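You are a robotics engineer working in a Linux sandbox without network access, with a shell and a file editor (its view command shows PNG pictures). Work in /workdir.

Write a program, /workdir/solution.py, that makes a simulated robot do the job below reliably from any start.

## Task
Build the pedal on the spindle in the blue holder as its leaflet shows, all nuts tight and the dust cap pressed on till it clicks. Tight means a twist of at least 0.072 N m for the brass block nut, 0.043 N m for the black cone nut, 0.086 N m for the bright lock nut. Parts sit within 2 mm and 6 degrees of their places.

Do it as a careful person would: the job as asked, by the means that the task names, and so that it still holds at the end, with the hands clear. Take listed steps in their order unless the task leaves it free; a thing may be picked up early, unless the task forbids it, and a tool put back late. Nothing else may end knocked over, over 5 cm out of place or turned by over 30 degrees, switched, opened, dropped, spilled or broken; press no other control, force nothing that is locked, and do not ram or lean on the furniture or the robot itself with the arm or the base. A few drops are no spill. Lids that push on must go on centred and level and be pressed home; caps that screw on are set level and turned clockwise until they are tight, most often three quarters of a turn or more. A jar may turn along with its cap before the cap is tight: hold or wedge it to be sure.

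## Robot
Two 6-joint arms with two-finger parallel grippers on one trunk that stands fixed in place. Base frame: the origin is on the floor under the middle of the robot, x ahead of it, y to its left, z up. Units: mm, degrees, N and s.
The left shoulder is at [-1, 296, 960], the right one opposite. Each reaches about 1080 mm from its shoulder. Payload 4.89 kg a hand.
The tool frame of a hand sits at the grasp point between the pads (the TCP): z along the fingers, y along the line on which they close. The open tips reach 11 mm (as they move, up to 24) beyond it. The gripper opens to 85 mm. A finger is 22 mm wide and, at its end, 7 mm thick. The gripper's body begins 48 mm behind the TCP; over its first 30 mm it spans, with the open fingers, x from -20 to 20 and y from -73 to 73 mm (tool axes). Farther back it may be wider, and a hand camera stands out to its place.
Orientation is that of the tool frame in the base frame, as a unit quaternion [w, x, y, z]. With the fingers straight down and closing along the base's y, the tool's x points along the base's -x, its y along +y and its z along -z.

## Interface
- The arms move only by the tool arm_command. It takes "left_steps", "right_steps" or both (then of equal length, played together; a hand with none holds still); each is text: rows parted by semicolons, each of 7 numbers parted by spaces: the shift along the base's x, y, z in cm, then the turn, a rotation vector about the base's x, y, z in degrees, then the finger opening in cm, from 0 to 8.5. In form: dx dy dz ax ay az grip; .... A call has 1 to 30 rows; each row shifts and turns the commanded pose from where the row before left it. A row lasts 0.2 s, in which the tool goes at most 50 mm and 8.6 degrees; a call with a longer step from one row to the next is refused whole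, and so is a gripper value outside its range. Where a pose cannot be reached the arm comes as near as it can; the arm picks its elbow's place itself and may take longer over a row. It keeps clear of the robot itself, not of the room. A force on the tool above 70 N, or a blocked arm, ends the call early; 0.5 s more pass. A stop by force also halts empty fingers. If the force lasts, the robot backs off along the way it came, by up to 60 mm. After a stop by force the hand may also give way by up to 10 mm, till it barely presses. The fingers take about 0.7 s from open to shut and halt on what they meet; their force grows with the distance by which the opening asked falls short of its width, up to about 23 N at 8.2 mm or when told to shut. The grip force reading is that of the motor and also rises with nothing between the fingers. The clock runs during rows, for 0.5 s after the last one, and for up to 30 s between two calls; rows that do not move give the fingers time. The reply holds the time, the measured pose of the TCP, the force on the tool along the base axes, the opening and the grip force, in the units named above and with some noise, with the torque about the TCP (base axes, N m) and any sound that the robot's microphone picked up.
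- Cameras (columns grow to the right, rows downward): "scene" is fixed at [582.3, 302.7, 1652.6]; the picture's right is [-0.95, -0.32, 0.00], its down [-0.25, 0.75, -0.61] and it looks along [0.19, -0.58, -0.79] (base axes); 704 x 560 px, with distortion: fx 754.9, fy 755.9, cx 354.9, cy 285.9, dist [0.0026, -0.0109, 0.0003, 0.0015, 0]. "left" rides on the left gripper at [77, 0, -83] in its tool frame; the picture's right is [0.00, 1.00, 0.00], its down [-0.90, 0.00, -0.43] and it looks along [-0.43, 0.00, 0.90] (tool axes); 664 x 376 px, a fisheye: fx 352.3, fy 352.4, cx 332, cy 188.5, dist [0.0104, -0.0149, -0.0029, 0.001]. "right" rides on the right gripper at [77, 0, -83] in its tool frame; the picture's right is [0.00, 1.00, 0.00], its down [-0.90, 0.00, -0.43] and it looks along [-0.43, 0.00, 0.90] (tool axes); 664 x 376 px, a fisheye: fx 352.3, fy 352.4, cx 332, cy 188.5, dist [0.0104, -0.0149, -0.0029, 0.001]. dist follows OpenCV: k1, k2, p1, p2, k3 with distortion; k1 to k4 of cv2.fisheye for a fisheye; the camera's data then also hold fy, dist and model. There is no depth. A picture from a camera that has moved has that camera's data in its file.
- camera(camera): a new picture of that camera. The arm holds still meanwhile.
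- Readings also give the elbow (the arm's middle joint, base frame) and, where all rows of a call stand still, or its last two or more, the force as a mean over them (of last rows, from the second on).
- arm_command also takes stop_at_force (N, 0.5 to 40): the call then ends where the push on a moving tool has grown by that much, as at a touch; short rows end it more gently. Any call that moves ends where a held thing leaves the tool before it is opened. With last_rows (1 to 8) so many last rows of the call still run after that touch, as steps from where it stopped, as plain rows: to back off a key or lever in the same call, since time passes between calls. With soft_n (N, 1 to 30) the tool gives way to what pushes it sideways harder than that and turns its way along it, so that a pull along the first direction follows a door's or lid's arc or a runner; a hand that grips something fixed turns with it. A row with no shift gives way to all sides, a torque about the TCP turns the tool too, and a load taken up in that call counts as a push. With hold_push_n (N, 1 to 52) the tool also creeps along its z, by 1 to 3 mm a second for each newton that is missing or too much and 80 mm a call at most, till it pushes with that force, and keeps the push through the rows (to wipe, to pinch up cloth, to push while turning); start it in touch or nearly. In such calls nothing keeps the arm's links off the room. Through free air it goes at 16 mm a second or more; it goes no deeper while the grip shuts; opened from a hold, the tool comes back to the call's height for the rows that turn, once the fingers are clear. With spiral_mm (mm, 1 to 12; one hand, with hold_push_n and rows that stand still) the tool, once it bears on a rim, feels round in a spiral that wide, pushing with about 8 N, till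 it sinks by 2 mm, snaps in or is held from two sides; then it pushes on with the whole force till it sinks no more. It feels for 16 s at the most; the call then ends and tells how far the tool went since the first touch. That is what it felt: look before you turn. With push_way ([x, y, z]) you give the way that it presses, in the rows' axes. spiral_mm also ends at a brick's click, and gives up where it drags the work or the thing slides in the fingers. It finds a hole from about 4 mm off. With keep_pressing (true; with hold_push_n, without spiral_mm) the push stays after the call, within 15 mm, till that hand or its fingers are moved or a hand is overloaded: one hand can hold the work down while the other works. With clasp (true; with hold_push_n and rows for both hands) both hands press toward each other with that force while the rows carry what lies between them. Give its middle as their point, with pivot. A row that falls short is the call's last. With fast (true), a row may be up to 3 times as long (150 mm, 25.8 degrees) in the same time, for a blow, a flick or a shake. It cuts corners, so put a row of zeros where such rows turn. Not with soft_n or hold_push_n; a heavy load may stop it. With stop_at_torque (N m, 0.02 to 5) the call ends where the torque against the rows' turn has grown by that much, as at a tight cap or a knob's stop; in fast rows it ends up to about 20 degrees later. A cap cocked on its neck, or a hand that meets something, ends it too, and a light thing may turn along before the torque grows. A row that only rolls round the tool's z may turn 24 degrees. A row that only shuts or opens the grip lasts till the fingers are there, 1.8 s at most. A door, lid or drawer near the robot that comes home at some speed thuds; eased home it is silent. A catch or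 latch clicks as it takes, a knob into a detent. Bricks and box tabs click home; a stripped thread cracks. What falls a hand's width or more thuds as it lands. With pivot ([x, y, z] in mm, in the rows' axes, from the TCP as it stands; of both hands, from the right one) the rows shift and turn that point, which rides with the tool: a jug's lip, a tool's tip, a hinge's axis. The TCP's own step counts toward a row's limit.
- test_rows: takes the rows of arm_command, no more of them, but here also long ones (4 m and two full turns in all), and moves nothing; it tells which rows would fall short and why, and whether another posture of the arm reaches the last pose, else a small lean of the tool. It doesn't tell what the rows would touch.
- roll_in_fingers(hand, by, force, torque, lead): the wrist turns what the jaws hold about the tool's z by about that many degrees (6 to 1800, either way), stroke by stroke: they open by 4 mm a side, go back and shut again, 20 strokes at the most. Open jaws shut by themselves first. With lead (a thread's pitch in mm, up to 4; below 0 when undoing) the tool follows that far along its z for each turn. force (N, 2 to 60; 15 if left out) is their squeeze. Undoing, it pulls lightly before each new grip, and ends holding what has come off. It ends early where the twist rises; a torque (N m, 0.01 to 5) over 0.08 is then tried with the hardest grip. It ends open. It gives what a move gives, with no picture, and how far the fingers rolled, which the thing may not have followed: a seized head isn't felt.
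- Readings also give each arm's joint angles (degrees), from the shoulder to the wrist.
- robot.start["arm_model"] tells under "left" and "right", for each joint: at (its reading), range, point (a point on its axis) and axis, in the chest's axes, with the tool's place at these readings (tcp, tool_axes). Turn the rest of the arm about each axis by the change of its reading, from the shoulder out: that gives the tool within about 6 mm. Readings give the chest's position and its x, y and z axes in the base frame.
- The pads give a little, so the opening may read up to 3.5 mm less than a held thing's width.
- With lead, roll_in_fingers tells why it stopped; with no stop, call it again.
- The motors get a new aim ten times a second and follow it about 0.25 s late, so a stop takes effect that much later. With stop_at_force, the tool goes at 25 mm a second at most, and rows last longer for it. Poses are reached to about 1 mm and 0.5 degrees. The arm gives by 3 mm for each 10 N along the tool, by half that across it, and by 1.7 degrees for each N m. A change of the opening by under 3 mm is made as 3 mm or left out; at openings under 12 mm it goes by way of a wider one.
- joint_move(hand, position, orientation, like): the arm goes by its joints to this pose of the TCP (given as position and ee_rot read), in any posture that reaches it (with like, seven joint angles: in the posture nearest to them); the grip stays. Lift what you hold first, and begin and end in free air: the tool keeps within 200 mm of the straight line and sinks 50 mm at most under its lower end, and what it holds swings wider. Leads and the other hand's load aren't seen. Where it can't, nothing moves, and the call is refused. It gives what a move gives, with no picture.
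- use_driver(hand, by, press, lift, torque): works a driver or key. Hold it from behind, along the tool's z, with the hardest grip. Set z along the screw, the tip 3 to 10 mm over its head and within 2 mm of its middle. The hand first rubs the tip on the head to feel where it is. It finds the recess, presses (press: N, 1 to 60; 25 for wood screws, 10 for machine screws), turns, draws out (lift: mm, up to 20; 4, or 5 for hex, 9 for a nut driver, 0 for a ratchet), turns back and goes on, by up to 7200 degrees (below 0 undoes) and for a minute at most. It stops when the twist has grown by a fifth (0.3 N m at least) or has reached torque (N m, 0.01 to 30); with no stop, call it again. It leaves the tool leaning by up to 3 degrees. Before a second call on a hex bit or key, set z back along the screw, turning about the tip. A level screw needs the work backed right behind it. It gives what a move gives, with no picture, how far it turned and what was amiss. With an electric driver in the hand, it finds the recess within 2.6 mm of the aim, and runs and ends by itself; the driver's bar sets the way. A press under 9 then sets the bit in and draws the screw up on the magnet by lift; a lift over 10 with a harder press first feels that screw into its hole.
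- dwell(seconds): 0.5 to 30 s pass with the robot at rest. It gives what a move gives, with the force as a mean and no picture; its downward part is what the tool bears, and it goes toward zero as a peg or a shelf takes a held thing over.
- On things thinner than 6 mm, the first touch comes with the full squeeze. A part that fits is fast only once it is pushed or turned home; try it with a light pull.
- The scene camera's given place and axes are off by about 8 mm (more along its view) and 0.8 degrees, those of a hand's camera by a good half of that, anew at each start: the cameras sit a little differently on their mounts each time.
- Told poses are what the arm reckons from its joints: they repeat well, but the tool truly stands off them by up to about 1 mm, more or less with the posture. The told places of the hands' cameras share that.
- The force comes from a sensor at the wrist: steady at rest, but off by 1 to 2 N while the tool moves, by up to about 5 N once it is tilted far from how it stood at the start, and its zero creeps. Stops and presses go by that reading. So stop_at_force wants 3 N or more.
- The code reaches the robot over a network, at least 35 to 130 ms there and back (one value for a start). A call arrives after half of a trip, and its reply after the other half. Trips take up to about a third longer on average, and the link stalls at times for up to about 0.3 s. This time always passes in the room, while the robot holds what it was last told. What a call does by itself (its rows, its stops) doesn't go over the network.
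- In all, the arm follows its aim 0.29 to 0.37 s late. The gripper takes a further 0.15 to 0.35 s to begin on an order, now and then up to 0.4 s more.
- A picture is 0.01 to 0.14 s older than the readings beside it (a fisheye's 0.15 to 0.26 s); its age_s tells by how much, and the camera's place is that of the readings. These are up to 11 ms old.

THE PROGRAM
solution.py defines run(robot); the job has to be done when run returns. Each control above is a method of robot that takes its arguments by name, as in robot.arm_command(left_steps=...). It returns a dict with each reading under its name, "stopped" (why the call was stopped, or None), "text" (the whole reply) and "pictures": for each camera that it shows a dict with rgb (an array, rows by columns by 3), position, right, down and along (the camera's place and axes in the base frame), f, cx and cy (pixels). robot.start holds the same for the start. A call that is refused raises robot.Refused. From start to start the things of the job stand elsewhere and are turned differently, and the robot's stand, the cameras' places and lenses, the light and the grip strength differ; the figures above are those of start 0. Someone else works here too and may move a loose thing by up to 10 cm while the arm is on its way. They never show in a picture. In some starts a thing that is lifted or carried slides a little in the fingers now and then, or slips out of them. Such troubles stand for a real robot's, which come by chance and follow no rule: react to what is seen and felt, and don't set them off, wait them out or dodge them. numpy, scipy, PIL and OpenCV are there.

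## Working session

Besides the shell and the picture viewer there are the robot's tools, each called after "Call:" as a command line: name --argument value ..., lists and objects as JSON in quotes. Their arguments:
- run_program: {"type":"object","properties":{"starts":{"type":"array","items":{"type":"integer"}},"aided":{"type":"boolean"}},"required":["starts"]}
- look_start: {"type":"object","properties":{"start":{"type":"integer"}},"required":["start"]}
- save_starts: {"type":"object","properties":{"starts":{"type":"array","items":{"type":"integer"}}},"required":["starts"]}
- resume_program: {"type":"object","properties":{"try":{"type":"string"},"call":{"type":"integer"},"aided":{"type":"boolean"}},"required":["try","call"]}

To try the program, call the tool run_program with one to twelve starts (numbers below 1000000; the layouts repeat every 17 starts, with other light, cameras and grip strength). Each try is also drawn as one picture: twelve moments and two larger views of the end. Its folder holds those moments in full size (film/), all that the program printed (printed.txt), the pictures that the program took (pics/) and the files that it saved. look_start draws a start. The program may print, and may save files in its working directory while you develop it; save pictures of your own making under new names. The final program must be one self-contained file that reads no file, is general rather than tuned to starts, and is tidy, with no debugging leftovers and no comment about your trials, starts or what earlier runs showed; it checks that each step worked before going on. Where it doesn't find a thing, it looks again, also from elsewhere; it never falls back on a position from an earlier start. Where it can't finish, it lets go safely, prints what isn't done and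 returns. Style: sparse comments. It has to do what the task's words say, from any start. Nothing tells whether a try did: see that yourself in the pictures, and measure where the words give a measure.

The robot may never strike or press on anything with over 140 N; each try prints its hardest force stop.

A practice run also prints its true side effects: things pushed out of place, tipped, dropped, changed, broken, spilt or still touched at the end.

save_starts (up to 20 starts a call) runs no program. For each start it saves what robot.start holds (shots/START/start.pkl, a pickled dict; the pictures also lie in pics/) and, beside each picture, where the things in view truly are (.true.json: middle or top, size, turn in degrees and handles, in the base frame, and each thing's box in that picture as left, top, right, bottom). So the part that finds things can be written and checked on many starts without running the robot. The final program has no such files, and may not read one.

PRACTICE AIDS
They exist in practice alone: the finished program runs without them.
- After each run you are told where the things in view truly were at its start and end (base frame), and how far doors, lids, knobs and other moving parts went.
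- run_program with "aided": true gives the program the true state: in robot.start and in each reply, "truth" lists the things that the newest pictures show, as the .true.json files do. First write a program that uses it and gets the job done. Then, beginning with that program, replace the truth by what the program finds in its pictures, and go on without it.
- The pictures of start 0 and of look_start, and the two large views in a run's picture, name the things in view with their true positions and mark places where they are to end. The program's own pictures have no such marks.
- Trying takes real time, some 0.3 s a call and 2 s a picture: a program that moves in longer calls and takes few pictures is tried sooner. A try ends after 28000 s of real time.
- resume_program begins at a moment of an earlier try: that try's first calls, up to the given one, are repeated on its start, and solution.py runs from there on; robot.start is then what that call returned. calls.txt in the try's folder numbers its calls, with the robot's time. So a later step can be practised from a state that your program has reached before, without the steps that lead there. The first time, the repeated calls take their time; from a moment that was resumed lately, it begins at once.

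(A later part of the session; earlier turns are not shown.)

```bash
cd /workdir/dev; cat p91_hand.py
```

```text
# ---------------------------------------------------------------- taking hold

# Width between the pads, height of the hold on the part, and how far a pad reaches below that height.
RING_HOLDS = {SEAL: (22, 2, 4), CAGE: (16.4, 1.8, 4), LOWER_CUP: (22, 0.9, 4), UPPER_CUP: (22, 10.1, 4),
              WASHER: (15.8, 1, 4), BRASS_NUT: (11, 5.5, 4.8), CONE_NUT: (13, 6.5, 4.8), LOCK_NUT: (12, 4.5, 4.2)}
PINCH_LEANS = (0, -10, 10, -22, 22, -35, 35, -48, 48, -60, 60, -72, 72)


class Grasp:
    """A way to hold a part: the tool's pose G in the part's frame. A shallow one is made by feeling for the ground."""

    def __init__(self, G, width, cost, shallow=False):
        self.G, self.width, self.cost, self.shallow = G, width, cost, shallow
        self.pitch = np.degrees(np.arctan2(-G[2, 0], -G[2, 2]))


def level_grasp(width, height, depth, yaw, lean, cost=0.0, shallow=False):
    """A hold on an upright part at height, with the pads' lowest corner depth below that."""
    slant = np.radians(abs(lean))
    inset = min(depth / (2 * np.sin(slant) + 1e-6), 11)
    back = min((depth - inset * np.sin(slant)) / np.cos(slant), 25)
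    G = pose(height * Z, hand_rot(yaw, lean)) @ pose([np.sign(lean) * (inset - 11), 0, back - pad_tip(width)])
    return Grasp(G, width, cost, shallow)


@functools.cache
def upright_grasps(shape):
    if shape in RING_HOLDS:
        width, height, depth = RING_HOLDS[shape]
        leans = ((-35, 0), (-28, 2), (-43, 2), (-52, 5), (-18, 6), (0, 8), (-62, 9), (-70, 10))
        yaws = range(0, 360, 60 if shape in NUTS else 15)
        reach = min(depth, height - 0.9) if shape in NUTS else depth
        found = [level_grasp(width, height, reach, yaw, lean, cost) for yaw in yaws for lean, cost in leans]
        if shape in NUTS:
            found += [level_grasp(width, height - 1.5, depth + 1.2, yaw, lean, cost - 0.5) for yaw in yaws for lean, cost in leans]
        elif shape is not UPPER_CUP:
            found += [level_grasp(width, 1.8, 0.8, yaw, lean, 12 - lean / 6, True) for yaw in yaws for lean in (0, -10, -18, -26, -38)]
        return found
    leans = (0, -15, 15, -30, 30, -45, -60)
    if shape is PLATE:
        return ([level_grasp(27.8, 1.3, 4.2, yaw, lean, abs(lean + 30) / 10) for yaw in (0, 180) for lean in leans[:6]]
                + [level_grasp(27.8, 2, 1, yaw, lean, 10 + abs(lean) / 6, True) for yaw in (0, 180) for lean in (0, -12, 12, -30)])
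    sides, heights, depth = {
        BARREL: ([(16, yaw) for yaw in range(0, 360, 15)], (72, 50), 14),
        CAP: ([(25.8, yaw) for yaw in range(0, 360, 15)], (14, 11), 9),
        FRAME: ([(57.6, 90), (57.6, 270)], (70, 60, 45, 30), 9),
        BLOCK: ([(24.6, 0), (21.6, 90), (24.6, 180), (21.6, 270)], (58, 66, 41), 12)}[shape]
    return [level_grasp(width, height, depth, yaw, lean, abs(lean + 10 * (shape is BARREL)) / 10 + abs(height - heights[0]) / 15)
            for (width, yaw), height, lean in itertools.product(sides, heights, leans)]


def pinch_lines(shape):
    """Where a part can be pinched: the width there, the point between the pads, the line's direction and a cost."""
    def across(width, heights, yaws=range(0, 180, 15), cost=0.0, at=0 * X):
        return [(width, at + z * Z, rz(yaw) @ Y, cost + number / 2) for number, z in enumerate(heights) for yaw in yaws]

    ends = [(shape.size[2], shape.middle, Z, 1.5)]
    if shape in NUTS:
        flats, heights = RING_HOLDS[shape][0], (shape.middle[2], shape.size[2] - 1.5)
        return across(flats, heights, (0, 60, 120)) + across(flats * 1.15, heights, (30, 90, 150), 1) + ends
    if shape in (LOWER_CUP, UPPER_CUP):
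        return ends + [line for width, z, cost in ((22, 0.9, 0), (18.8, 5, 0.5), (11.8, 9.8, 1))
                       for line in across(width, [z if shape is LOWER_CUP else 11 - z], cost=cost)]
    if shape is FRAME:
        return (across(57.6, (60, 45, 70, 33, 24), [90]) + [(2.6, np.array([x, y, 3.7]), Z, 3) for x, y in ((0, 12), (0, -12), (16, 6), (-16, 6), (16, -6), (-16, -6))]
                + [line for x in (-BOLT, BOLT) for line in across(5.6, (30, 50, 70), (0, 90), 5, x * X)])
    if shape is PLATE:
        return across(27.8, [2], [0]) + across(72, [2], [90], 3) + across(20, [2], [0], 2, BOLT * X) + across(20, [2], [0], 2, -BOLT * X)
    if shape is BLOCK:
        return ends + [line for width, yaw in ((24.6, 0), (21.6, 90)) for edge in (0, 6, -6)
                       for line in across(width, (58, 68, 41, 25, 13), [yaw], abs(edge) / 2, rz(yaw) @ X * edge)]
    heights = {BARREL: (70, 55, 40, 25, 10), CAP: (15, 10, 5)}.get(shape, [max(shape.middle[2], 1.6)])
    return across(shape.size[0], heights) + ends


def pinches(shape, T, floor):
    """Grasps for a part in any pose T, with the pads as deep as the floor under it allows."""
    found, back, rim = [], inv(T), place(T, shape.rim)
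    for width, point, line, cost in pinch_lines(shape):
        point, line, tip = place(T, point), T[:3, :3] @ line, pad_tip(width)
        ledges = (abs((rim - point) @ line) > width / 2 + 1) & (rim[:, 2] < point[2]) & (norm(np.cross(rim - point, line)) < 12)
        ground = rim[ledges, 2].max(initial=floor)
        for y, lean in itertools.product((line, -line), PINCH_LEANS) if abs(line[2]) < 0.5 else ():
            R = hand_rot(bearing(y) - 90, lean)
            R = swing(R[:, 1], y) @ R
            for aside in (0, -5, 5, -8.5, 8.5):
                most = (point[2] - ground - 1 - 11 * abs(R[2, 0]) - aside * R[2, 0] - abs(y[2]) * (width / 2 + 7)) / -R[2, 2]
                for depth in [min(most, 9)] * int(most > 0.5) + [2.5] * int(most > 5):
                    G = back @ pose(point, R) @ pose([-aside, 0, depth - tip])
                    q = place(inv(G), shape.rim)
                    if not ((abs(q[:, 0]) < 12) & (q[:, 2] < tip + 0.5) & (abs(q[:, 1]) > width / 2 + 1)).any():
                        found.append(Grasp(G, width, cost + 4 / (depth + 0.5) + aside ** 2 / 30 + abs(lean) / 40, most < 2 and ground == floor))
    return found


def tilt_of(shape, down):
    tilt = angle_between(down, -Z)
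    return np.minimum(tilt, 180 - tilt) if shape in REVERSIBLE else tilt


@functools.cache
def release_poses():
    return np.array([pose(R=hand_rot(0, lean)) for lean in range(-72, 73)])


def release(shape, hold, width):
    """How best to put a held part down so that it ends up upright: cost, its pose when let go and once settled."""
    hands, boxes = release_poses(), hand_boxes(width + 7)
    poses = hands @ hold
    downs = -poses[:, 2, :3]
    rests = shape.settled(downs)
    lowest = lambda T, P: (T[:, 2, :3] @ P.T).min(1) + T[:, 2, 3]
    part, pads, body = lowest(poses, shape.rim), lowest(hands, corners(boxes[:2])), lowest(hands, corners(boxes[2:]))
    drop, topple, tilt = np.maximum(part - pads, 0), angle_between(downs, rests), tilt_of(shape, rests)
    unsure = ndimage.maximum_filter1d(tilt, 21) - ndimage.minimum_filter1d(tilt, 21) > 20
    cost = tilt / 6 + topple / 15 + drop / 2.5 + abs(np.arange(-72, 73)) / 60
    cost[(body < np.minimum(part, pads) + 2) | (topple > 45) | (drop > 10)] = np.inf
    cost[((tilt < 45) & ((topple > 2) | (drop > 2)) if max(shape.size) > 75 else unsure)] = np.inf
    k = np.argmin(cost)
    there = shifted(poses[k], -place(poses[k], shape.middle) * [1, 1, 0] - min(part[k], pads[k]) * Z)
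    return cost[k], there, resting(shape, swing(poses[k, :3, :3] @ rests[k], -Z) @ poses[k, :3, :3])


def stretch(T, way, length, step=6.0):
    return np.array([shifted(T, way * d) for d in np.linspace(0, length, int(np.ceil(length / step)) + 1)])


def hand_yaw(T):
    return bearing(np.cross(T[:3, 1], Z))


class Handler(Worker):
    def way_in(self, part, grasp, others):
        """How to come at a part with a grasp, clear of the other things' points: (cost, opening, way out), or None."""
        world, T = self.world, part.T @ grasp.G
        if T[2, 2] > -0.28 or abs(T[2, 1]) > 0.5 or world.clearance(T, grasp.width + 4, others) < 0.3 or world.room(T) < 0:
            return None
        everything = np.vstack([others, place(part.T, part.shape.skin).astype(np.float32)])
        for gap, extra in ((5, 0), (3, 1), (2, 3)):
            opening = min(grasp.width + 2 * gap, 85)
            for way in (Z, -T[:3, 2]):
                path = stretch(T, way, 45)
                least = world.clearance(path, opening, everything, floor=0.8)
                if least >= 0.8:
                    out = stretch(shifted(T, 4 * Z), way, 56)
                    if min(world.room(path).min(), world.room(out).min()) >= 0 and world.clearance(out, grasp.width, others, floor=0.8) >= 0.8:
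                        return extra + max(0, 2.5 - least) + max(0, 20 - world.room(T)) / 10 + 5 * abs(T[2, 1]), opening, way
        return None

    def choose(self, part, options, onward):
        """Of the options (cost, the part's pose, grasp), the best that can take the part and for which onward has a plan."""
        best, known, start = None, {}, part.T
        others = self.world.points([part])
        others = others[norm(others - part.middle) < 340]
        for cost, part.T, grasp in sorted(options, key=lambda option: option[0]):
            if cost == np.inf or best and cost + min(plan[0] for plan in known.values() if plan) >= best[0]:
                break
            key = tuple((rz(-hand_yaw(grasp.G) * (part.shape in ROUND + NUTS)) @ grasp.G[:3]).round(1).flat)
            way = self.way_in(part, grasp, others) if known.get(key, True) else None
            if way and key not in known:
                known[key] = onward(inv(grasp.G), grasp.width)
            if way and known[key]:
                cost += way[0] + known[key][0] + abs(wrap(hand_yaw(part.T @ grasp.G) - 90)) / 120
                if best is None or cost < best[0]:
                    best = cost, part.T, grasp, way[1], way[2]
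        part.T = best[1] if best else start
        print('  choose', part.name, len(options), best and (round(best[0], 1), best[2].width, 'pitch', round(best[2].pitch), 'on pad', (place(inv(best[2].G), part.shape.middle) - Z * pad_tip(best[2].width)).round(1), round(hand_yaw(part.T @ best[2].G)), best[3], best[4]))  #dbg
        return best and best[2:]

    def way_to_use(self, part, onward):
        """A grasp with which a part can go straight to its place."""
        shape = part.shape
        if part.T[2, 2] > 0.99:
            return self.choose(part, [(grasp.cost, part.T, grasp) for grasp in upright_grasps(shape)], onward)
        ends = [part.T, part.T @ end_for_end(shape)][:(shape in TALL) * (1 + (shape in REVERSIBLE))]
        return self.choose(part, [(grasp.cost + abs(grasp.pitch) / 10, T, grasp) for T in ends for grasp in pinches(shape, T, self.floor_under(part))
                                  if abs(grasp.G[2, 1]) < 0.01 and -73 < grasp.pitch < 33 and grasp.width > 10], onward)

    def way_to_shift(self, part):
        """A grasp with which a part can be put on the free table, as nearly upright as may be."""
        grasps = pinches(part.shape, part.T, self.floor_under(part)) + upright_grasps(part.shape) * int(part.T[2, 2] > 0.99)
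        options = [(grasp.cost + release(part.shape, inv(grasp.G), grasp.width)[0], part.T, grasp) for grasp in grasps]
        return self.choose(part, options, lambda hold, width: self.way_to_rest(part, hold, width))

    def way_to_drag(self, part):
        """How to draw a hemmed-in part into the open with the shut fingertips on its top: the hand's pose, way in and shift."""
        world, skin, P = self.world, place(part.T, part.shape.skin), self.world.points([part])
        P = P[norm(P - part.middle) < 340]
        low, high = skin[:, 2].min(), skin[:, 2].max()
        obstacles, ways = cKDTree(P[P[:, 2] > low + 1]), []
        for heading in range(0, 360, 30) if high - low < 30 else ():
            way = world.site[:3, :3] @ rz(heading) @ X
            gaps = [obstacles.query(skin + d * way)[0].min() for d in range(0, 41, 4)]
            if min(gaps) > min(gaps[0], 2) - 0.7 and gaps[-1] > gaps[0]:
                ways.append((gaps[-1], way))
        for _, way in sorted(ways, key=lambda found: -found[0]):
            tops = skin[skin[:, 2] > high - 0.8]
            tops = [T[:3, 3] for T in distinct(map(pose, tops[np.argsort(norm(tops - part.middle - 2 * way))]), 0 * Z, 2.5, 12)]
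            for top, lean, yaw in itertools.product(tops, (0, -25, 25, -42, 42, -52, -61), (0, 30, -30, 60, -60, 90, -90, 180)):
                T = pose(top, hand_rot(bearing(way) + yaw + 180 * (lean > 0), lean)) @ pose([-11 * np.sign(lean), 0, -pad_tip(0)])
                for back in (Z, -T[:3, 2]):
                    path = np.concatenate([stretch(T, back, 40), stretch(T, way, 40), stretch(shifted(T, 40 * way), Z, 30)])
                    if world.room(path).min() >= 0 and world.clearance(path, 0, P, floor=0.8) >= 0.8:
                        return T, back, 40 * way
        return None

    def drag(self, part, T, way, shift):
        arm, part.doubtful = self.arm, True
        arm.fingers(0)
        self.travel(shifted(T, 40 * way))
        self.close_in(shifted(T, 3 * Z), way, 37)
        touched = arm.shift(-6 * Z, step=0.8, stop_at_force=3)
        print('  drag', part.name, bool(touched), arm.p - T[:3, 3], shift, angle_between(T[:3, 2], -Z))  #dbg
        if touched and abs(arm.p[2] - T[2, 3]) < 2.5:
            arm.shift(shift, step=3, hold_push_n=4, push_way=[0, 0, -1])
            part.T = shifted(part.T, shift)
            part.T = shifted(part.T, Z * (self.floor_under(part) - place(part.T, part.shape.rim)[:, 2].min()))
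            way = Z
        arm.shift(30 * way, step=10)

    def floor_under(self, part):
        return self.world.support(place(part.T, part.shape.rim)).min()

    def close_in(self, T, way, distance, force=6):
        """Comes to T against way from distance away, in shorter and shorter legs that trim the sideways error."""
        for left in [d for d in (9, 2.5) if d < distance - 2] + [0]:
            if self.arm.line(shifted(T, way * left), step=5 if left > 5 else 1.3, stop_at_force=force):
                return False
        return True

    def grips(self):
        return self.arm.width > self.arm.grip + 2.5

    def check_grip(self):
        if not self.grips():
            raise Slipped('the %s has left the fingers' % self.held.name)

    def pick(self, part, grasp, opening, way):
        arm, shape = self.arm, part.shape
        checked, part.doubtful = part.checked, True
        arm.fingers(opening)
        self.travel(shifted(part.T @ grasp.G, way * 45))
        view = self.look()
        T, score = fit(shape, part.T, [view], upright_freedom(1.5, 0, 2 * (shape not in ROUND)), fineness(shape))
        print('  pre', part.name, T[:3, 3] - part.T[:3, 3], round(score, 2))  #dbg
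        show('pre ' + part.name, view, [(shape, T)])  #dbg
        if score > 0.3 and norm(T[:3, 3] - part.T[:3, 3]) < (2 if checked else 4):
            part.T = T
        elif not checked or score < 0.2:
            raise Failed('the %s is not seen where it was' % part.name)
        goal = part.T @ grasp.G
        if not self.close_in(goal, way, 45) and norm(arm.p - goal[:3, 3]) > 2:
            arm.shift(30 * way, step=10)
            raise Failed('the hand met something on its way to the ' + part.name)
        if grasp.shallow:
            arm.fingers(grasp.width + 4)
            arm.shift(-3 * Z, step=0.5, stop_at_force=3)
        self.hold = inv(arm.T) @ part.T
        arm.fingers(max(grasp.width - 9, 0))
        arm.feel()
        print('  width', arm.width, grasp.width, arm.p - goal[:3, 3], arm.force)  #dbg
        if abs(arm.width - grasp.width) > 2.6:
            arm.fingers(opening)
            arm.shift(45 * way, step=10)
            raise Failed('the fingers did not get the ' + part.name)
        point = place(grasp.G, [0, 0, pad_tip(grasp.width)])
        R = swing(self.hold[:3, :3] @ grasp.G[:3, 1], Y) @ self.hold[:3, :3]
        self.hold = pose(place(self.hold, point) * [1, 0, 1] - R @ point, R)
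        self.held, self.grasp = part, grasp
        if arm.shift(4 * Z + 6 * way, step=3, stop_at_force=20) or arm.shift(50 * way, step=12):
            self.check_grip()
            raise Failed('the %s is caught' % part.name)
        self.check_grip()

    def measure_hold(self, view):
        """Finds how the held part lies between the fingers, which may have let it slide."""
        self.check_grip()
        shape, side = self.held.shape, view.tool[:3, 1]
        P, ahead = view.tool @ self.hold, unit(np.cross(side, Z))
        long = shape in TALL + (PLATE,)
        near = freedom([0.6 * side, 1.2 * ahead] + [0.8 * Z] * (shape is BLOCK), [1.2 * side] * long + [Z] * (shape is PLATE))
        wide = freedom([0.6 * side, 3 * ahead] + [3 * Z] * (shape in TALL), [5 * side] + [4 * Z] * (shape is PLATE))
        Q, score = fit(shape, P, [view], near, fineness(shape))
        slid, slid_score = fit(shape, P, [view], wide, fineness(shape), rounds=3, tries=60)
        axes = np.array([ahead, side, Z]).T  #dbg
        print('  inhand', *[x for A, s in ((Q, score), (slid, slid_score)) for x in ((place(A, shape.middle) - place(P, shape.middle)) @ axes, (turn_of(A[:3, :3] @ P[:3, :3].T) @ axes)[1:].round(1), round(s, 2))])  #dbg
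        if slid_score > max(score + (0.05 if shape is FRAME else 0.1), 0.4):
            Q = slid
        self.hold = inv(view.tool) @ Q
        return Q

    def let_go(self, T):
        self.arm.fingers(self.grasp.width + 7)
        self.held.T, self.held = T, None

    def way_to_rest(self, part, hold, width):
        """Where on the free table a part held so can be put down: (cost, its poses when let go and once settled), or None."""
        world = self.world
        cost, there, rest = release(part.shape, hold, width)
        hand, P = there @ inv(hold), world.points([part])
        upright = tilt_of(part.shape, -rest[2, :3]) < 20
        heading = 90 - hand_yaw(hand) if upright else 90 - bearing(rest[:, 2])
        for number, spot in enumerate(world.free_spots(part) if cost < np.inf else ()):
            for yaw in heading + np.array([0, -90, 180, 90] if upright else [0, 45, -45, 90, 180, -90]):
                at = pose(spot, rz(yaw))
                T = shifted(at @ hand, Z)
                if world.room(stretch(T, Z, 60)).min() > 10 and world.clearance(stretch(T, -T[:3, 2], 40), width + 7, P, floor=0.5) >= 0.5:
                    return number / 10, at @ there, at @ rest
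        return None

    def set_down(self):
        """Puts the held part on a free spot, upright if it can, where it can be taken afresh."""
        arm, part, meant = self.arm, self.held, inv(self.grasp.G)
        slide = self.grasp.G @ self.hold
        slid = norm(turn_of(slide[:3, :3])) > 3 or norm(place(slide, part.shape.middle) - part.shape.middle) > 3
        plan = self.way_to_rest(part, self.hold if slid else meant, self.grasp.width)
        if plan is None:
            raise Failed('there is no spot to put the %s down' % part.name)
        self.travel(shifted(plan[1], 28 * Z) @ inv(self.hold))
        view = self.look()
        Q = self.measure_hold(view)
        show('stand', view, [(part.shape, Q)])  #dbg
        arm.line(shifted(plan[1], 14 * Z) @ inv(self.hold), step=4, stop_at_force=3)
        touched = arm.line(shifted(plan[1], -9 * Z) @ inv(self.hold), step=1.2, stop_at_force=3)
        print('  set', bool(touched), (arm.T @ self.hold)[:3, 3] - plan[1][:3, 3], 'tilt', angle_between(plan[1][:3, 2], Z).round(), angle_between(plan[2][:3, 2], Z).round())  #dbg
        self.check_grip()
        if (arm.T @ self.hold)[2, 3] > plan[1][2, 3] + 10 and len(self.world.bad_spots) < 3:
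            self.world.bad_spots.append(place(plan[1], part.shape.middle))
            raise Failed('the %s did not get down to the table' % part.name)
        self.let_go(plan[2])
        arm.shift(-40 * arm.T[:3, 2], step=10)
        part.doubtful = True

    def fetch(self, part, onward=None):
        """Takes a part with a hold for which onward has a plan, after putting it right on the table if need be.

        Without onward it only gets the part to stand upright."""
        for _ in range(7):
            if self.held:
                self.set_down()
            part.checked = part.T is None or part.doubtful
            if part.checked:
                self.locate(part)
            if onward is None and part.T[2, 2] > 0.97:
                return None
            plan = onward and self.way_to_use(part, onward)
            if plan:
                return self.pick(part, *plan)
            plan = self.way_to_shift(part)
            if plan:
                self.pick(part, *plan)
                continue
            plan = onward and self.way_to_drag(part)
            if not plan:
                part.doubtful = True
                break
            self.drag(part, *plan)
        raise Failed('the %s cannot be reached' % part.name)

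    def withdraw(self):
        """After a mishap: takes note of a lost part and raises the hand clear of the work."""
        arm, world = self.arm, self.world
        arm.feel()
        if self.held and not self.grips():
            self.held.T, self.held = None, None
        lowest = arm.p[2] - 25 if self.held is None else place(arm.T @ self.hold, self.held.shape.skin)[:, 2].min()
        rise = world.table + SPINDLE_TOP + 12 - lowest
        if rise > 0:
            path = stretch(arm.T, Z, rise)
            ways = [T for T, room in zip(path, np.minimum.accumulate(world.room(path))) if room > -5] or [arm.T]
            if arm.line(ways[-1], step=5, stop_at_force=15) and not self.held:
                arm.shift(-30 * arm.T[:3, 2], step=5, stop_at_force=15)
        if self.held and not self.grips():
            self.held.T, self.held = None, None
```

```bash
cd /workdir/dev; cat p90_look.py; cat p1_arm.py
```

```text
# ---------------------------------------------------------------- moving and looking

OVERVIEWS = [[(450, -250, 0, 10), (600, -330, 0, 5), (620, -170, -40, 5)],
             [(400, -100, 0, 10), (520, -380, 20, 10), (680, -250, 0, 15)]]
SURVEY = [(-290, 220, 0, -10), (-290, 60, 0, -10), (-290, -90, 0, -10), (-150, -90, 0, -10), (-150, 60, 0, -10),
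          (-150, 220, 0, -10), (-30, 200, 0, 5), (-20, 60, 0, 0), (-20, -90, 0, 0), (70, -90, 0, 5), (70, 60, 0, 10),
          (70, 200, 0, 20), (20, 130, 90, 0), (-140, 130, 90, 0), (-140, 60, -90, 0), (40, 60, -90, 0),
          (20, -100, -90, 5), (-140, -100, -90, 5)]


class Worker:
    """The right arm with its camera, in the world that it has seen."""

    def __init__(self, robot):
        self.robot, self.arm = robot, Arm(robot, 'right')
        self.world = World(self.arm.kin)
        self.told_mount = self.mount = inv(self.arm.T) @ View(robot.start['pictures']['right'], 85).told
        self.cast = np.zeros(3, np.float32)
        self.held = self.hold = self.grasp = None
        self.first_pictures = []

    def look(self):
        self.arm.rows(np.zeros(3))
        return self.view_of(self.robot.camera(camera='right')['pictures']['right'], self.arm.width)

    def view_of(self, picture, opening):
        return View(picture, opening, self.cast).mount(self.told_mount, self.mount)

    def look_from(self, T):
        if self.arm.line(T):
            raise Failed('the arm was stopped while looking round')
        return self.look()

    def survey_views(self, variant=0):
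        """Pictures of the whole bench; each variant takes them from other places."""
        site, views = self.world.site, []
        self.arm.fingers(85)
        for ahead, left, yaw, pitch in SURVEY:
            T = site @ pose([ahead - 35 * variant, left + 25 * variant, 220], hand_rot(yaw + (-40, 0, 40)[(variant + 1) % 3], pitch))
            T[0, 3] = max(T[0, 3], 400)
            if self.world.table is None:
                views.append(self.look_from(T))
            elif self.route(T):
                self.travel(T)
                views.append(self.look())
        return views

    def survey(self):
        """Finds the holder, calibrates the camera and maps the bench."""
        world, views = self.world, []
        Arm(self.robot, 'left').line(pose([430, 330, 1150], DOWN))
        for places in OVERVIEWS:
            views += [self.look_from(pose([x, y, 1120], hand_rot(yaw, pitch))) for x, y, yaw, pitch in places]
            table = find_table_height(views)
            self.cast = self.cast + colour_cast(views, table)
            for view in views:
                view.cast = self.cast
            guesses = find_holder(views, table)
            if guesses:
                break
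        for guess in guesses:
            world.site = guess @ pose(R=rz(-90))
            near = self.survey_views() + [self.look_from(world.site @ pose([0, 0, 185], hand_rot(yaw))) for yaw in (-90, 0, 90)]
            views += near
            self.mount = calibrate(views, self.told_mount)
            for view in views:
                view.mount(self.told_mount, self.mount)
            holder, score = fit(HOLDER, guess, nearest_views(views, guess[:3, 3], 8), upright_freedom(8, 8, 4), 4, rounds=3)
            if score > 0.4:
                break
        else:
            raise Failed('the blue holder was not found')
        holder = self.feel_height(holder)
        for view in views:
            view.mount(self.told_mount, self.mount)
        world.holder, world.site, world.table = holder, holder @ pose(R=rz(-90)), holder[2, 3]
        world.fixed.append((HOLDER, holder))
        for side in (-1, 1):
            edge = find_wall(views, world.site, side)
            if edge is not None:
                inward = -side * world.site[:3, 1]
                world.walls.append((inward, inward @ world.site[:3, 3] - edge))
        world.leaflets = find_leaflets(views, world.site)
        boards = find_boards(views, world.site) or find_boards(views + self.survey_views(1), world.site)
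        if not boards:
            raise Failed('the boards with the parts were not found')
        for stands, parts, T in boards:
            world.boards.append(T)
            world.fixed += [(BOARD, T), (stands, T)]
            world.parts += [Part(name, shape, T @ at) for name, shape, at in parts]
        world.parts += [Part('frame', FRAME, None), Part('tread block', BLOCK, None), Part('tread block', BLOCK, None),
                        Part('dust cap', CAP, None)]
        self.find_missing(near)
        if any(part.T is None for part in world.parts):
            self.find_missing(near + self.survey_views(1))
        self.first_pictures = [view.picture for view in views[:3] + near]

    def revisit(self):
        """The survey's pictures taken anew, with what has changed in them apart from the parts whose places are known."""
        world, views = self.world, []
        stands = [(stands, T) for (stands, _), T in zip(BOARDS, world.boards)]
        known = np.vstack([place(T, shape.skin) for shape, T in stands + [(p.shape, p.T) for p in world.parts if p.T is not None]])
        self.arm.fingers(85)
        for picture in self.first_pictures:
            old = self.view_of(picture, 85)
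            if self.route(old.tool):
                self.travel(old.tool)
                views.append(self.look().compare(old, world.table + 8, known))
        return views

    def feel_height(self, holder):
        """Touches the spindle's tip, and corrects the heights of the holder and the camera by that."""
        arm = self.arm
        arm.fingers(0)
        tip = holder @ pose([0, 0, SPINDLE_TOP + pad_tip(0)], hand_rot(0))
        arm.line(shifted(tip, 8 * Z), step=8)
        touched = arm.line(shifted(tip, -5 * Z), step=0.8, stop_at_force=3)
        error = arm.p[2] - tip[2, 3]
        print('  touch', bool(touched), round(holder[2, 3], 1), round(error, 1), arm.force)  #dbg
        arm.shift(40 * Z, step=14)
        if not touched or abs(error) > 3:
            return holder
        self.mount = pose(-error * Z) @ self.mount
        return shifted(holder, error * Z)

    def find_missing(self, views, least=0.41):
        """Searches the views for the frame, blocks or cap whose place isn't known."""
        world, compared = self.world, np.ndim(views[0].changed) > 0
        low, high = world.site[:3, 3] + [-390, -310, 0], world.site[:3, 3] + ([360, 440, 106] if compared else [260, 330, 106])
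        behind = np.vstack([world.leaflets + d * world.site[:3, 0] for d in range(0, 120, 4)])
        for shape, cue, surround, guess in ((BLOCK, grey_cue, 21, block_guesses), (CAP, grey_cue, 21, cap_guesses),
                                            (FRAME, thin_cue, 9, frame_guesses)):
            missing = [part for part in world.parts if part.T is None and part.shape is shape and part is not self.held]
            if not missing:
                continue
            volume = Volume(views, cue, surround, low, high)
            if not compared:
                volume.erase(behind[behind[:, 2] < high[2]], 2)
            for known, T in world.solids():
                if known in (BLOCK, CAP):
                    volume.erase(place(T, known.skin), 3)
            volume.erase(world.points())
            fits = [best_fit(shape, guesses, views, 3, 4) for guesses in guess(volume, len(missing) + 3)]
            print('  missing', missing[0].name, [(place(T, shape.middle).round().tolist(), round(score, 2)) for T, score in fits])  #dbg
            found = distinct([T for T, score in sorted(fits, key=lambda f: -f[1]) if score > least], shape.middle, 15, len(missing))
            for part, T in zip(missing, found):
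                part.T, part.doubtful = T @ end_for_end(shape) if shape is BLOCK and T[2, 2] < 0 else T, True

    def load(self):
        return None if self.held is None else (self.held.shape, self.hold)

    def route(self, goal):
        """A clear way to goal: straight if it is short or high, else up, across and down, or by way of the free front."""
        world, start, opening = self.world, self.arm.T, max(self.arm.grip, self.arm.width)
        P, load = world.points([self.held]), self.load()
        need = min(7.0, *[world.clearance(T, opening, P, load) - 0.7 for T in (start, goal)])
        if world.clearance(goal, opening, P, load) < 0.7 or world.room(goal) < 0:
            return None
        lifted = lambda T, z: shifted(T, Z * max(z - T[2, 3], 0))
        routes = [[start, goal]] * int(norm((goal - start)[:2, 3]) < 130)
        for z in world.table + np.array([135, 175, 210, 250, 290]):
            routes.append([start, lifted(start, z), lifted(goal, z), goal])
        for z in world.table + np.array([130, 190, 240, 290]):
            for yaw in (0, 90, -90):
                front = world.site @ pose([-130, 60, max(z - world.table, 190)], hand_rot(yaw))
                for inward in (0, 50):
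                    ends = [shifted(lifted(T, z), -inward * world.site[:3, 0]) for T in (start, goal)]
                    routes.append([start, ends[0], front, ends[1], goal])
        for stops in routes:
            fine = np.concatenate([world.kin.path(a, b, 8, 3) for a, b in zip(stops, stops[1:])])
            inner = np.minimum(norm(fine[:, :3, 3] - start[:3, 3]), norm(fine[:, :3, 3] - goal[:3, 3])) > 25
            if (world.room(fine).min() > min(0, world.room(start) - 1) and world.clearance(fine, opening, P, load, need) >= need
                    and world.clearance(fine[inner], opening, P, load, need) >= min(need + 3, 7)):
                return stops
        return None

    def travel(self, goal):
        stops = self.route(goal)
        if stops is None:
            raise Failed('there is no clear way for the arm')
        legs = [self.world.kin.path(a, b, 25) for a, b in zip(stops, stops[1:])]
        legs = [np.concatenate([leg[1:], leg[-1:]]) for leg in legs if not np.allclose(leg[0], leg[-1], atol=0.02)]
        if legs and self.arm.follow(np.concatenate([self.arm.T[None]] + legs)[:-1]):
            raise Failed('the arm was stopped on its way')
        if norm(self.arm.p - goal[:3, 3]) > 5:
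            raise Failed('the arm fell short of its goal')

    def viewpoints(self, point, first):
        """Clear tool poses from which the camera sees a point, with the way that each looks."""
        world = self.world
        P = world.points([self.held])
        P = P[norm(P - point) < 400]
        for steep, reach in ((55, 150), (40, 175), (70, 200), (40, 220), (55, 240), (25, 240)):
            for yaw in sorted(range(-180, 180, 30), key=lambda yaw: abs(wrap(yaw - first)) + abs(yaw) / 2):
                T = pose(R=hand_rot(yaw, 72 - steep))
                T[:3, 3] = point - reach * (rz(yaw) @ turn(Y * steep) @ X) - T[:3, :3] @ self.mount[:3, 3]
                if world.room(T) > 5 and world.clearance(T, 60, P) >= 10:
                    yield yaw, T

    def views_of(self, point, count, first=None, part=None):
        """Pictures of a point from different sides, where no other thing than part hides it."""
        self.arm.fingers(60)
        views, taken = [], []
        others = [(shape, inv(T)) for shape, T in self.world.solids([part])
                  if part and not part.fitted and shape.size[2] > 30 and shape.distance(place(inv(T), point)) > 1]
        for yaw, T in self.viewpoints(point, bearing(-self.arm.T[:3, 0]) if first is None else first):
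            eye = place(T, self.mount[:3, 3])
            if (all(abs(wrap(yaw - other)) >= 60 for other in taken)
                    and not any(shape.hides(place(back, [point]), place(back, eye))[0] for shape, back in others) and self.route(T)):
                self.travel(T)
                views.append(self.look())
                taken.append(yaw)
                if len(views) == count:
                    break
        if not views:
            raise Failed('there is no place to look from')
        return views

    def measure(self, part, views):
        """The pose near its last one that suits a loose part best in close views, and how well."""
        world, shape = self.world, part.shape
        others = [(s, T) for s, T in world.solids([part]) if s.size[2] > 30 and norm(T[:3, 3] - part.middle) < 150]
        starts = [part.T] + [part.T @ end_for_end(shape)] * (shape in (CAP, LOWER_CUP, UPPER_CUP))
        fits = [fit(shape, T, views, any_freedom(shape, T, 2.5, 3), fineness(shape), others=others) for T in starts]
        if max(shape.size) < 30 and max(score for _, score in fits) < 0.6:
            starts = [pose(part.middle, R) @ pose(-shape.middle) for R in resting_turns(shape) + tipped_turns(shape)]
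            fits.append(best_fit(shape, starts, views, 3, 7, others))
        T, score = max(fits, key=lambda found: found[1])
        if shape in REVERSIBLE and T[2, 2] < 0:
            T = T @ end_for_end(shape)
        if shape in ROUND and abs(T[2, 2]) < 0.97:
            T = T @ pose(R=rz(bearing(T[2, :2])))
        if T[2, 2] > 0.97:
            bases = [world.support(T[:3, 3])] + [part.T[2, 3]] * int(part.T[2, 2] > 0.99999)
            base = min(bases, key=lambda z: abs(z - T[2, 3]))
            level = pose([*place(T, shape.middle)[:2], base], swing(T[:3, 2], Z) @ T[:3, :3])
            level, level_score = fit(shape, level, views, upright_freedom(1, 0, 2 * (shape not in ROUND)), fineness(shape), others=others)
            if level_score > score - 0.05:
                T, score = level, level_score
        print('  inspect', part.name, place(T, shape.middle), place(T, shape.middle) - part.middle, 'tilt', angle_between(T[:3, 2], Z).round(1), [round(f[1], 2) for f in fits], round(score, 2))  #dbg
        for view in views: show('inspect', view, [(shape, T)])  #dbg
        return T, score

    def inspect(self, part, least=0.36):
        """Measures a loose part's pose from close by; tells whether it is there."""
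        count = 2 if part.shape in (BLOCK, BARREL) or part.shape in TALL and part.T[2, 2] > 0.99 else 3
        T, score = self.measure(part, self.views_of(part.middle, count, part=part))
        if score > least:
            part.T, part.doubtful = T, False
        return score > least

    def locate(self, part):
        """Makes sure where a loose part is: from close by where it was last, else by searching the bench."""
        world, last = self.world, part.T
        if last is not None and self.inspect(part, 0.36 if part.shape in TALL else 0.42):
            return
        for attempt in range(3):
            part.T = None
            views = self.revisit() if attempt < 2 or part.shape not in (FRAME, BLOCK, CAP) else self.survey_views(1) + self.survey_views(2)
            for other in world.parts:
                if other.T is not None and not other.fitted and other.shape in (FRAME, BLOCK, CAP):
                    if best_fit(other.shape, [other.T], views, 1.5, 2)[1] < 0.3:
                        other.T = None
            self.find_missing(views, 0.41 - 0.04 * attempt)
            if part.shape in (FRAME, BLOCK, CAP):
                guesses = [] if part.T is None else [part.T]
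            else:
                found = [(match, *best_fit(part.shape, poses, views, 2, 3)) for match, poses in dropped_guesses(part.shape, views, world, 5)]
                print('  dropped', [(round(match, 2), place(T, part.shape.middle).round().tolist(), round(score, 2)) for match, T, score in found])  #dbg
                guesses = [T for match, T, score in sorted(found, key=lambda f: -f[0] - f[2]) if match + score > 0.55 - 0.12 * attempt][:3]
            for part.T in guesses + [last] * (last is not None):
                if self.inspect(part, 0.34 - 0.03 * attempt):
                    return
        part.T = None
        raise Lost('the %s was not found' % part.name)
# ---------------------------------------------------------------- the arm

class Kinematics:
    """Closed-form joint angles and link places of a six-joint arm, elbow up."""

    def __init__(self, start, side):
        model = start['arm_model'][side]
        chest = pose(start['chest position'], np.array(start['chest axes']).T)
        base, shoulder, _, elbow, wrist1, wrist2, wrist3 = place(chest, model['point'])
        across = unit(chest[:3, :3] @ model['axis'][1])
        flat = lambda v: norm(v - across * (v @ across))
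        self.base = np.array([base[0], base[1], shoulder[2]])
        self.upper, self.fore = flat(elbow - shoulder), flat(wrist1 - elbow)
        self.offset = (wrist2 - base) @ across
        self.fore_offset = (wrist1 - base) @ across
        self.link = np.array(model['axis'][5]) @ (wrist2 - wrist3)
        self.hand = norm(place(chest, model['tcp']) - wrist3) + 100.0
        self.range = np.array(model['range'], float)[[0, 1, 3, 4, 5, 6]]

    def solve(self, T):
        """For tool poses (..., 4, 4): joint angles, spare reach, and the elbow and wrist places."""
        x, z = T[..., :3, 0], T[..., :3, 2]
        centre = T[..., :3, 3] - self.hand * z
        d = centre - self.base
        q1 = np.arctan2(d[..., 1], d[..., 0]) - np.arcsin(np.clip(self.offset / norm(d[..., :2]), -1, 1))
        ahead = np.stack([np.cos(q1), np.sin(q1), 0 * q1], -1)
        across = np.cross(Z, ahead)
        back = unit(np.cross(across, z))
        wrist2 = centre + self.link * back
        r, h = np.sum((wrist2 - self.base) * ahead, -1), (wrist2 - self.base)[..., 2]
        span = np.hypot(r, h)
        bend = np.arccos(np.clip((span ** 2 - self.upper ** 2 - self.fore ** 2) / (2 * self.upper * self.fore), -1, 1))
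        lean = np.arctan2(r, h) - np.arctan2(self.fore * np.sin(bend), self.upper + self.fore * np.cos(bend))
        pitch = np.arctan2(-back[..., 2], -np.sum(back * ahead, -1))
        q5 = np.arccos(np.clip(np.sum(across * z, -1), -1, 1))
        q6 = np.arctan2(np.sum(np.cross(back, x) * z, -1), np.sum(back * x, -1))
        joints = np.degrees(np.stack([q1, lean, bend, lean + bend + pitch, q5, q6], -1))
        side = self.base + self.fore_offset * across
        elbow = side + self.upper * (np.sin(lean)[..., None] * ahead + np.cos(lean)[..., None] * Z)
        wrist1 = side + r[..., None] * ahead + h[..., None] * Z
        return joints, self.upper + self.fore - span, (elbow, wrist1, wrist2, centre, across)

    def reaches(self, T):
        joints, spare, _ = self.solve(T)
        inside = (joints > self.range[:, 0] + 6) & (joints < self.range[:, 1] - 10)
        unfolded = (abs(joints[..., 4] - 83) < 63) & (joints[..., 1] + joints[..., 2] < 190)
        return (spare > 8) & inside.all(-1) & unfolded

    def path(self, A, B, step=35.0, step_turn=7.0):
        """Poses from A to B on a straight line, turning the way round that the last joint allows."""
        leans, yaws = [], []
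        for T in (A, B):
            lean = swing(-Z, T[:3, 2])
            joints = self.solve(T)[0]
            guess = joints[0] - joints[5]
            leans.append(turn_of(lean))
            yaws.append(guess + wrap(bearing(-(lean.T @ T[:3, 0])) - guess))
        angle = np.hypot(norm(leans[1] - leans[0]), yaws[1] - yaws[0]) * 1.1
        count = int(max(1, np.ceil(norm(B[:3, 3] - A[:3, 3]) / step), np.ceil(angle / step_turn)))
        s = np.linspace(0, 1, count + 1)[:, None]
        out = np.tile(np.eye(4), (count + 1, 1, 1))
        out[:, :3, 3] = A[:3, 3] * (1 - s) + B[:3, 3] * s
        out[:, :3, :3] = turn(leans[0] * (1 - s) + leans[1] * s) @ turn(Z * (yaws[0] * (1 - s) + yaws[1] * s)) @ DOWN
        return out


class Arm:
    def __init__(self, robot, side):
        self.robot, self.side = robot, side
        self.kin, self.clicked = Kinematics(robot.start, side), False
        self.take(robot.start)
        self.grip = min(self.width, 85.0)

    def take(self, reply):
        s = self.side
        w, x, y, z = reply[s + '_ee_rot']
        self.T = pose(reply[s + '_position'], Rot.from_quat([x, y, z, w]).as_matrix())
        self.width = reply[s + '_gripper_width']
        self.force = np.array(reply.get(s + '_mean force', reply[s + '_wrist_force']), float)
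        self.moment = np.array(reply[s + '_moment'], float)
        self.joints = reply[s + '_joint angles']
        heard = ' '.join(line for line in reply['text'].splitlines() if line.startswith('heard'))
        for sound in re.findall('snap|click|pop', heard):
            self.clicked = sound != 'pop'
        return reply.get('stopped')

    @property
    def p(self):
        return self.T[:3, 3].copy()

    def rows(self, shifts, turns=None, grip=None, **options):
        """Plays rows of shifts (mm) and turns (degrees); returns why it stopped, or None."""
        if grip is not None:
            self.grip = float(np.clip(grip, 0, 85))
        shifts = np.reshape(shifts, (-1, 3))
        turns = np.zeros_like(shifts) if turns is None else np.reshape(turns, (-1, 3))
        table = np.column_stack([shifts / 10, turns, np.full(len(shifts), self.grip / 10)])
        for first in range(0, len(table), 30):
            text = '; '.join(' '.join('%.4f' % v for v in row) for row in table[first:first + 30])
            stopped = self.take(self.robot.arm_command(**{self.side + '_steps': text}, **options))
            if stopped:
                return stopped
        return None

    def follow(self, poses, **options):
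        turns = turn_of(poses[1:, :3, :3] @ poses[:-1, :3, :3].transpose(0, 2, 1))
        return self.rows(np.diff(poses[:, :3, 3], axis=0), turns, **options)

    def line(self, T, step=35.0, **options):
        return self.follow(self.kin.path(self.T, T, step), **options)

    def shift(self, d, step=35.0, **options):
        count = max(1, int(np.ceil(norm(d) / step)))
        return self.rows(np.tile(np.asarray(d) / count, (count, 1)), **options)

    def spin(self, degrees, step=23.5, **options):
        """Turns the upright hand about itself, anticlockwise as seen from above."""
        count = max(1, int(np.ceil(abs(degrees) / step)))
        return self.rows(np.zeros((count, 3)), np.tile(Z * degrees / count, (count, 1)), **options)

    def fingers(self, opening):
        if abs(opening - self.grip) > 0.1:
            self.rows(np.zeros(3), grip=opening)

    def feel(self):
        self.rows(np.zeros((2, 3)))
        return self.force
```

```bash
cd /workdir/dev; cat x10.py; cat x3.py; cat mk.py; grep -v '^ *$' ../runs/061_start55/printed.txt | cut -c1-170 | awk 'NR>=1' | grep -n -i -E "cycle (19|20|26|27|34|35)|stop|!!" | head -30; sed -n 1,30p ../runs/061_start55/printed.txt | cut -c1-170
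```

```text
def run(robot):
    robot=Counted(robot,limit=1500); rng=np.random.default_rng(1)
    w=restore(robot,glob.glob('/workdir/runs/%s*/ck_seal.pkl'%ARGS[0])[0]); w.__class__=Builder
    arm=w.arm; seal=w.part('dust seal',True); g=w.grasp; home=w.target(STEPS[0])[0]; seat=pose(home[:3,3],seal.T[:3,:3]); top=w.world.table+SPINDLE_TOP
    for k in range(44):
        print('== cycle',k)
        arm.fingers(32); T=seat@g.G; w.travel(shifted(T,20*Z)); w.close_in(shifted(T,2*Z),Z,18,3)
        w.hold=inv(arm.T)@seat; w.hold[1,3]=inv(g.G)[1,3]; arm.fingers(13); w.held=seal; seal.fitted=False
        arm.shift(14*Z,step=4)
        d=rng.normal(0,.7,3)*[1,1,0]
        # pads end at the ring's underside here, so let go 2 mm up as in the real job
        arm.line(shifted(seat,10*Z+d)@inv(w.hold)); why=arm.line(shifted(seat,(1+(k%4>1))*Z+d)@inv(w.hold),step=1.2,stop_at_force=3.5)
        print('  down',d[:2],round((arm.T@w.hold)[2,3]-w.world.table,1),bool(why),arm.width)
        w.let_go(seat); seal.fitted=True
        if k%2:
            arm.shift(-40*arm.T[:3,2],step=12)
            views=w.views_of(seal.middle,2,30); o=w.pedal([seal])
            A,a=fit(SEAL,seat,views,upright_freedom(.8,1.2,0),fineness(SEAL),others=o)
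            B,b=fit(SEAL,seat,views,any_freedom(SEAL,seat,1.2,6),fineness(SEAL),others=o)
            arm.feel(); t=[t for t in robot.last['truth'] if 'seal' in t['name']]
            print('  see',(A-seat)[:3,3],round(a,2),place(B,SEAL.middle)-seal.middle,angle_between(B[:3,2],Z).round(),round(b,2),[(t['centre'],t['tilt']) for t in t])
        w.press_home(seal,17.5,33.4)
    print('.'*1500)
NAMES='seal cage cup frame barrel block1 block2 plate nut1 nut2 cup2 cage2 cone washer lock cap'.split()
def run(robot):
    robot=Counted(robot,limit=int(ARGS[3]) if len(ARGS)>3 else 2600); first,last=ARGS[:2]; n='survey'; t0=time.process_time()
    try:
        if first=='start':
            w=Builder(robot); w.survey(); save(w,'survey'); first='survey'
        else:
            w=restore(robot,glob.glob('/workdir/runs/%s*/ck_%s.pkl'%(ARGS[2],first))[0]); w.__class__=Builder; w.arm.clicked=False
        if first=='survey': w.prepare(); save(w,'prep'); first='prep'
        names=['prep']+NAMES
        for n,step in list(zip(NAMES,STEPS))[names.index(first):names.index(last)]:
            print('==',n); w.do(step); save(w,n)
        msg='DONE'
    except (Failed,Hopeless,robot.Refused) as e:
        msg='STOPPED at %s: %r'%(n,e)
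    if last=='cap': w.retire()
    print('.'*1500+'\n'+msg,'cpu',round(time.process_time()-t0),'real',round(time.time()-robot.t0))
import glob,sys
src=''.join(open(f).read() for f in sorted(glob.glob('/workdir/dev/p[0-9]*_*.py')))
if len(sys.argv)>1:
    src=src.replace('def run(robot)','def final_run(robot)')+'\n'+open('/workdir/dev/dbg.py').read()+'\nARGS=%r\n'%sys.argv[2:]+open('/workdir/dev/'+sys.argv[1]).read()
else:
    src=''.join(l for l in src.splitlines(True) if not l.rstrip().endswith('#dbg'))
compile(src,'s','exec'); open('/workdir/solution.py','w').write(src.rstrip()+'\n')
68:== cycle 19
72:== cycle 20
75:  !! 585 ['stopped in row 1 (right hand): the force on the tool passed its limit at 130 N (the readings are from after the stop); the commanded pose is now the measured o
96:== cycle 26
99:== cycle 27
102:  !! 754 ['stopped in row 13 (right hand): the force on the tool passed its limit at 111 N (the readings are from after the stop); the commanded pose is now the measured 
125:== cycle 34
129:  !! 913 ['stopped in row 1 (right hand): the held thing left the tool; the commanded pose is now the measured one']
130:== cycle 35
133:  !! 940 ['stopped in row 13 (right hand): the force on the tool passed its limit at 73 N (the readings are from after the stop); the commanded pose is now the measured o
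== cycle 0
  down [0.24 0.58] 30.7 False 22.0
  probe dust seal 0.1 [-1.   0.8  2.7] 17.6
== cycle 1
  down [-0.91  0.63] 33.2 True 21.6
  see [ 0.01  0.06 -0.31] 0.71 [ 0.01  0.06 -0.3 ] 0.0 0.72 [([775.0, -315.0, 772.0], 0)]
  probe dust seal 0.1 [-0.3  1.3  2.6] 17.6
== cycle 2
  down [-0.38  0.41] 31.7 False 22.0
  probe dust seal 0.1 [-0.1  1.6  2.7] 17.6
== cycle 3
  down [0.21 0.02] 31.4 False 22.0
  see [-0.42  0.31 -0.02] 0.7 [-0.42  0.33 -0.02] 0.0 0.7 [([775.0, -314.0, 772.0], 0)]
  probe dust seal -0.1 [-0.6  0.7  2.6] 17.6
== cycle 4
  down [-0.52 -0.11] 32.1 True 22.0
  probe dust seal 0.3 [-0.5  0.4  2.9] 17.6
== cycle 5
  down [0.42 0.03] 30.3 False 22.0
  see [ 0.05 -0.08 -0.19] 0.7 [ 0.06 -0.08 -0.17] 0.0 0.71 [([775.0, -315.0, 772.0], 0)]
  probe dust seal 0.3 [-0.4  1.1  2.7] 17.6
== cycle 6
  down [-0.55 -0.18] 32.2 False 22.0
  probe dust seal 0.1 [-0.5  0.8  2.4] 17.6
== cycle 7
  down [-0.19  0.91] 33.5 True 22.0
  see [ 0.65  0.74 -0.15] 0.57 [-0.15  0.57  1.77] 11.0 0.73 [([775.0, -314.0, 774.0], 11)]
  probe dust seal 0.1 [-0.1  0.3  2.2] 17.6
== cycle 8
  down [-1.9  -1.32] 33.1 True 22.0
```

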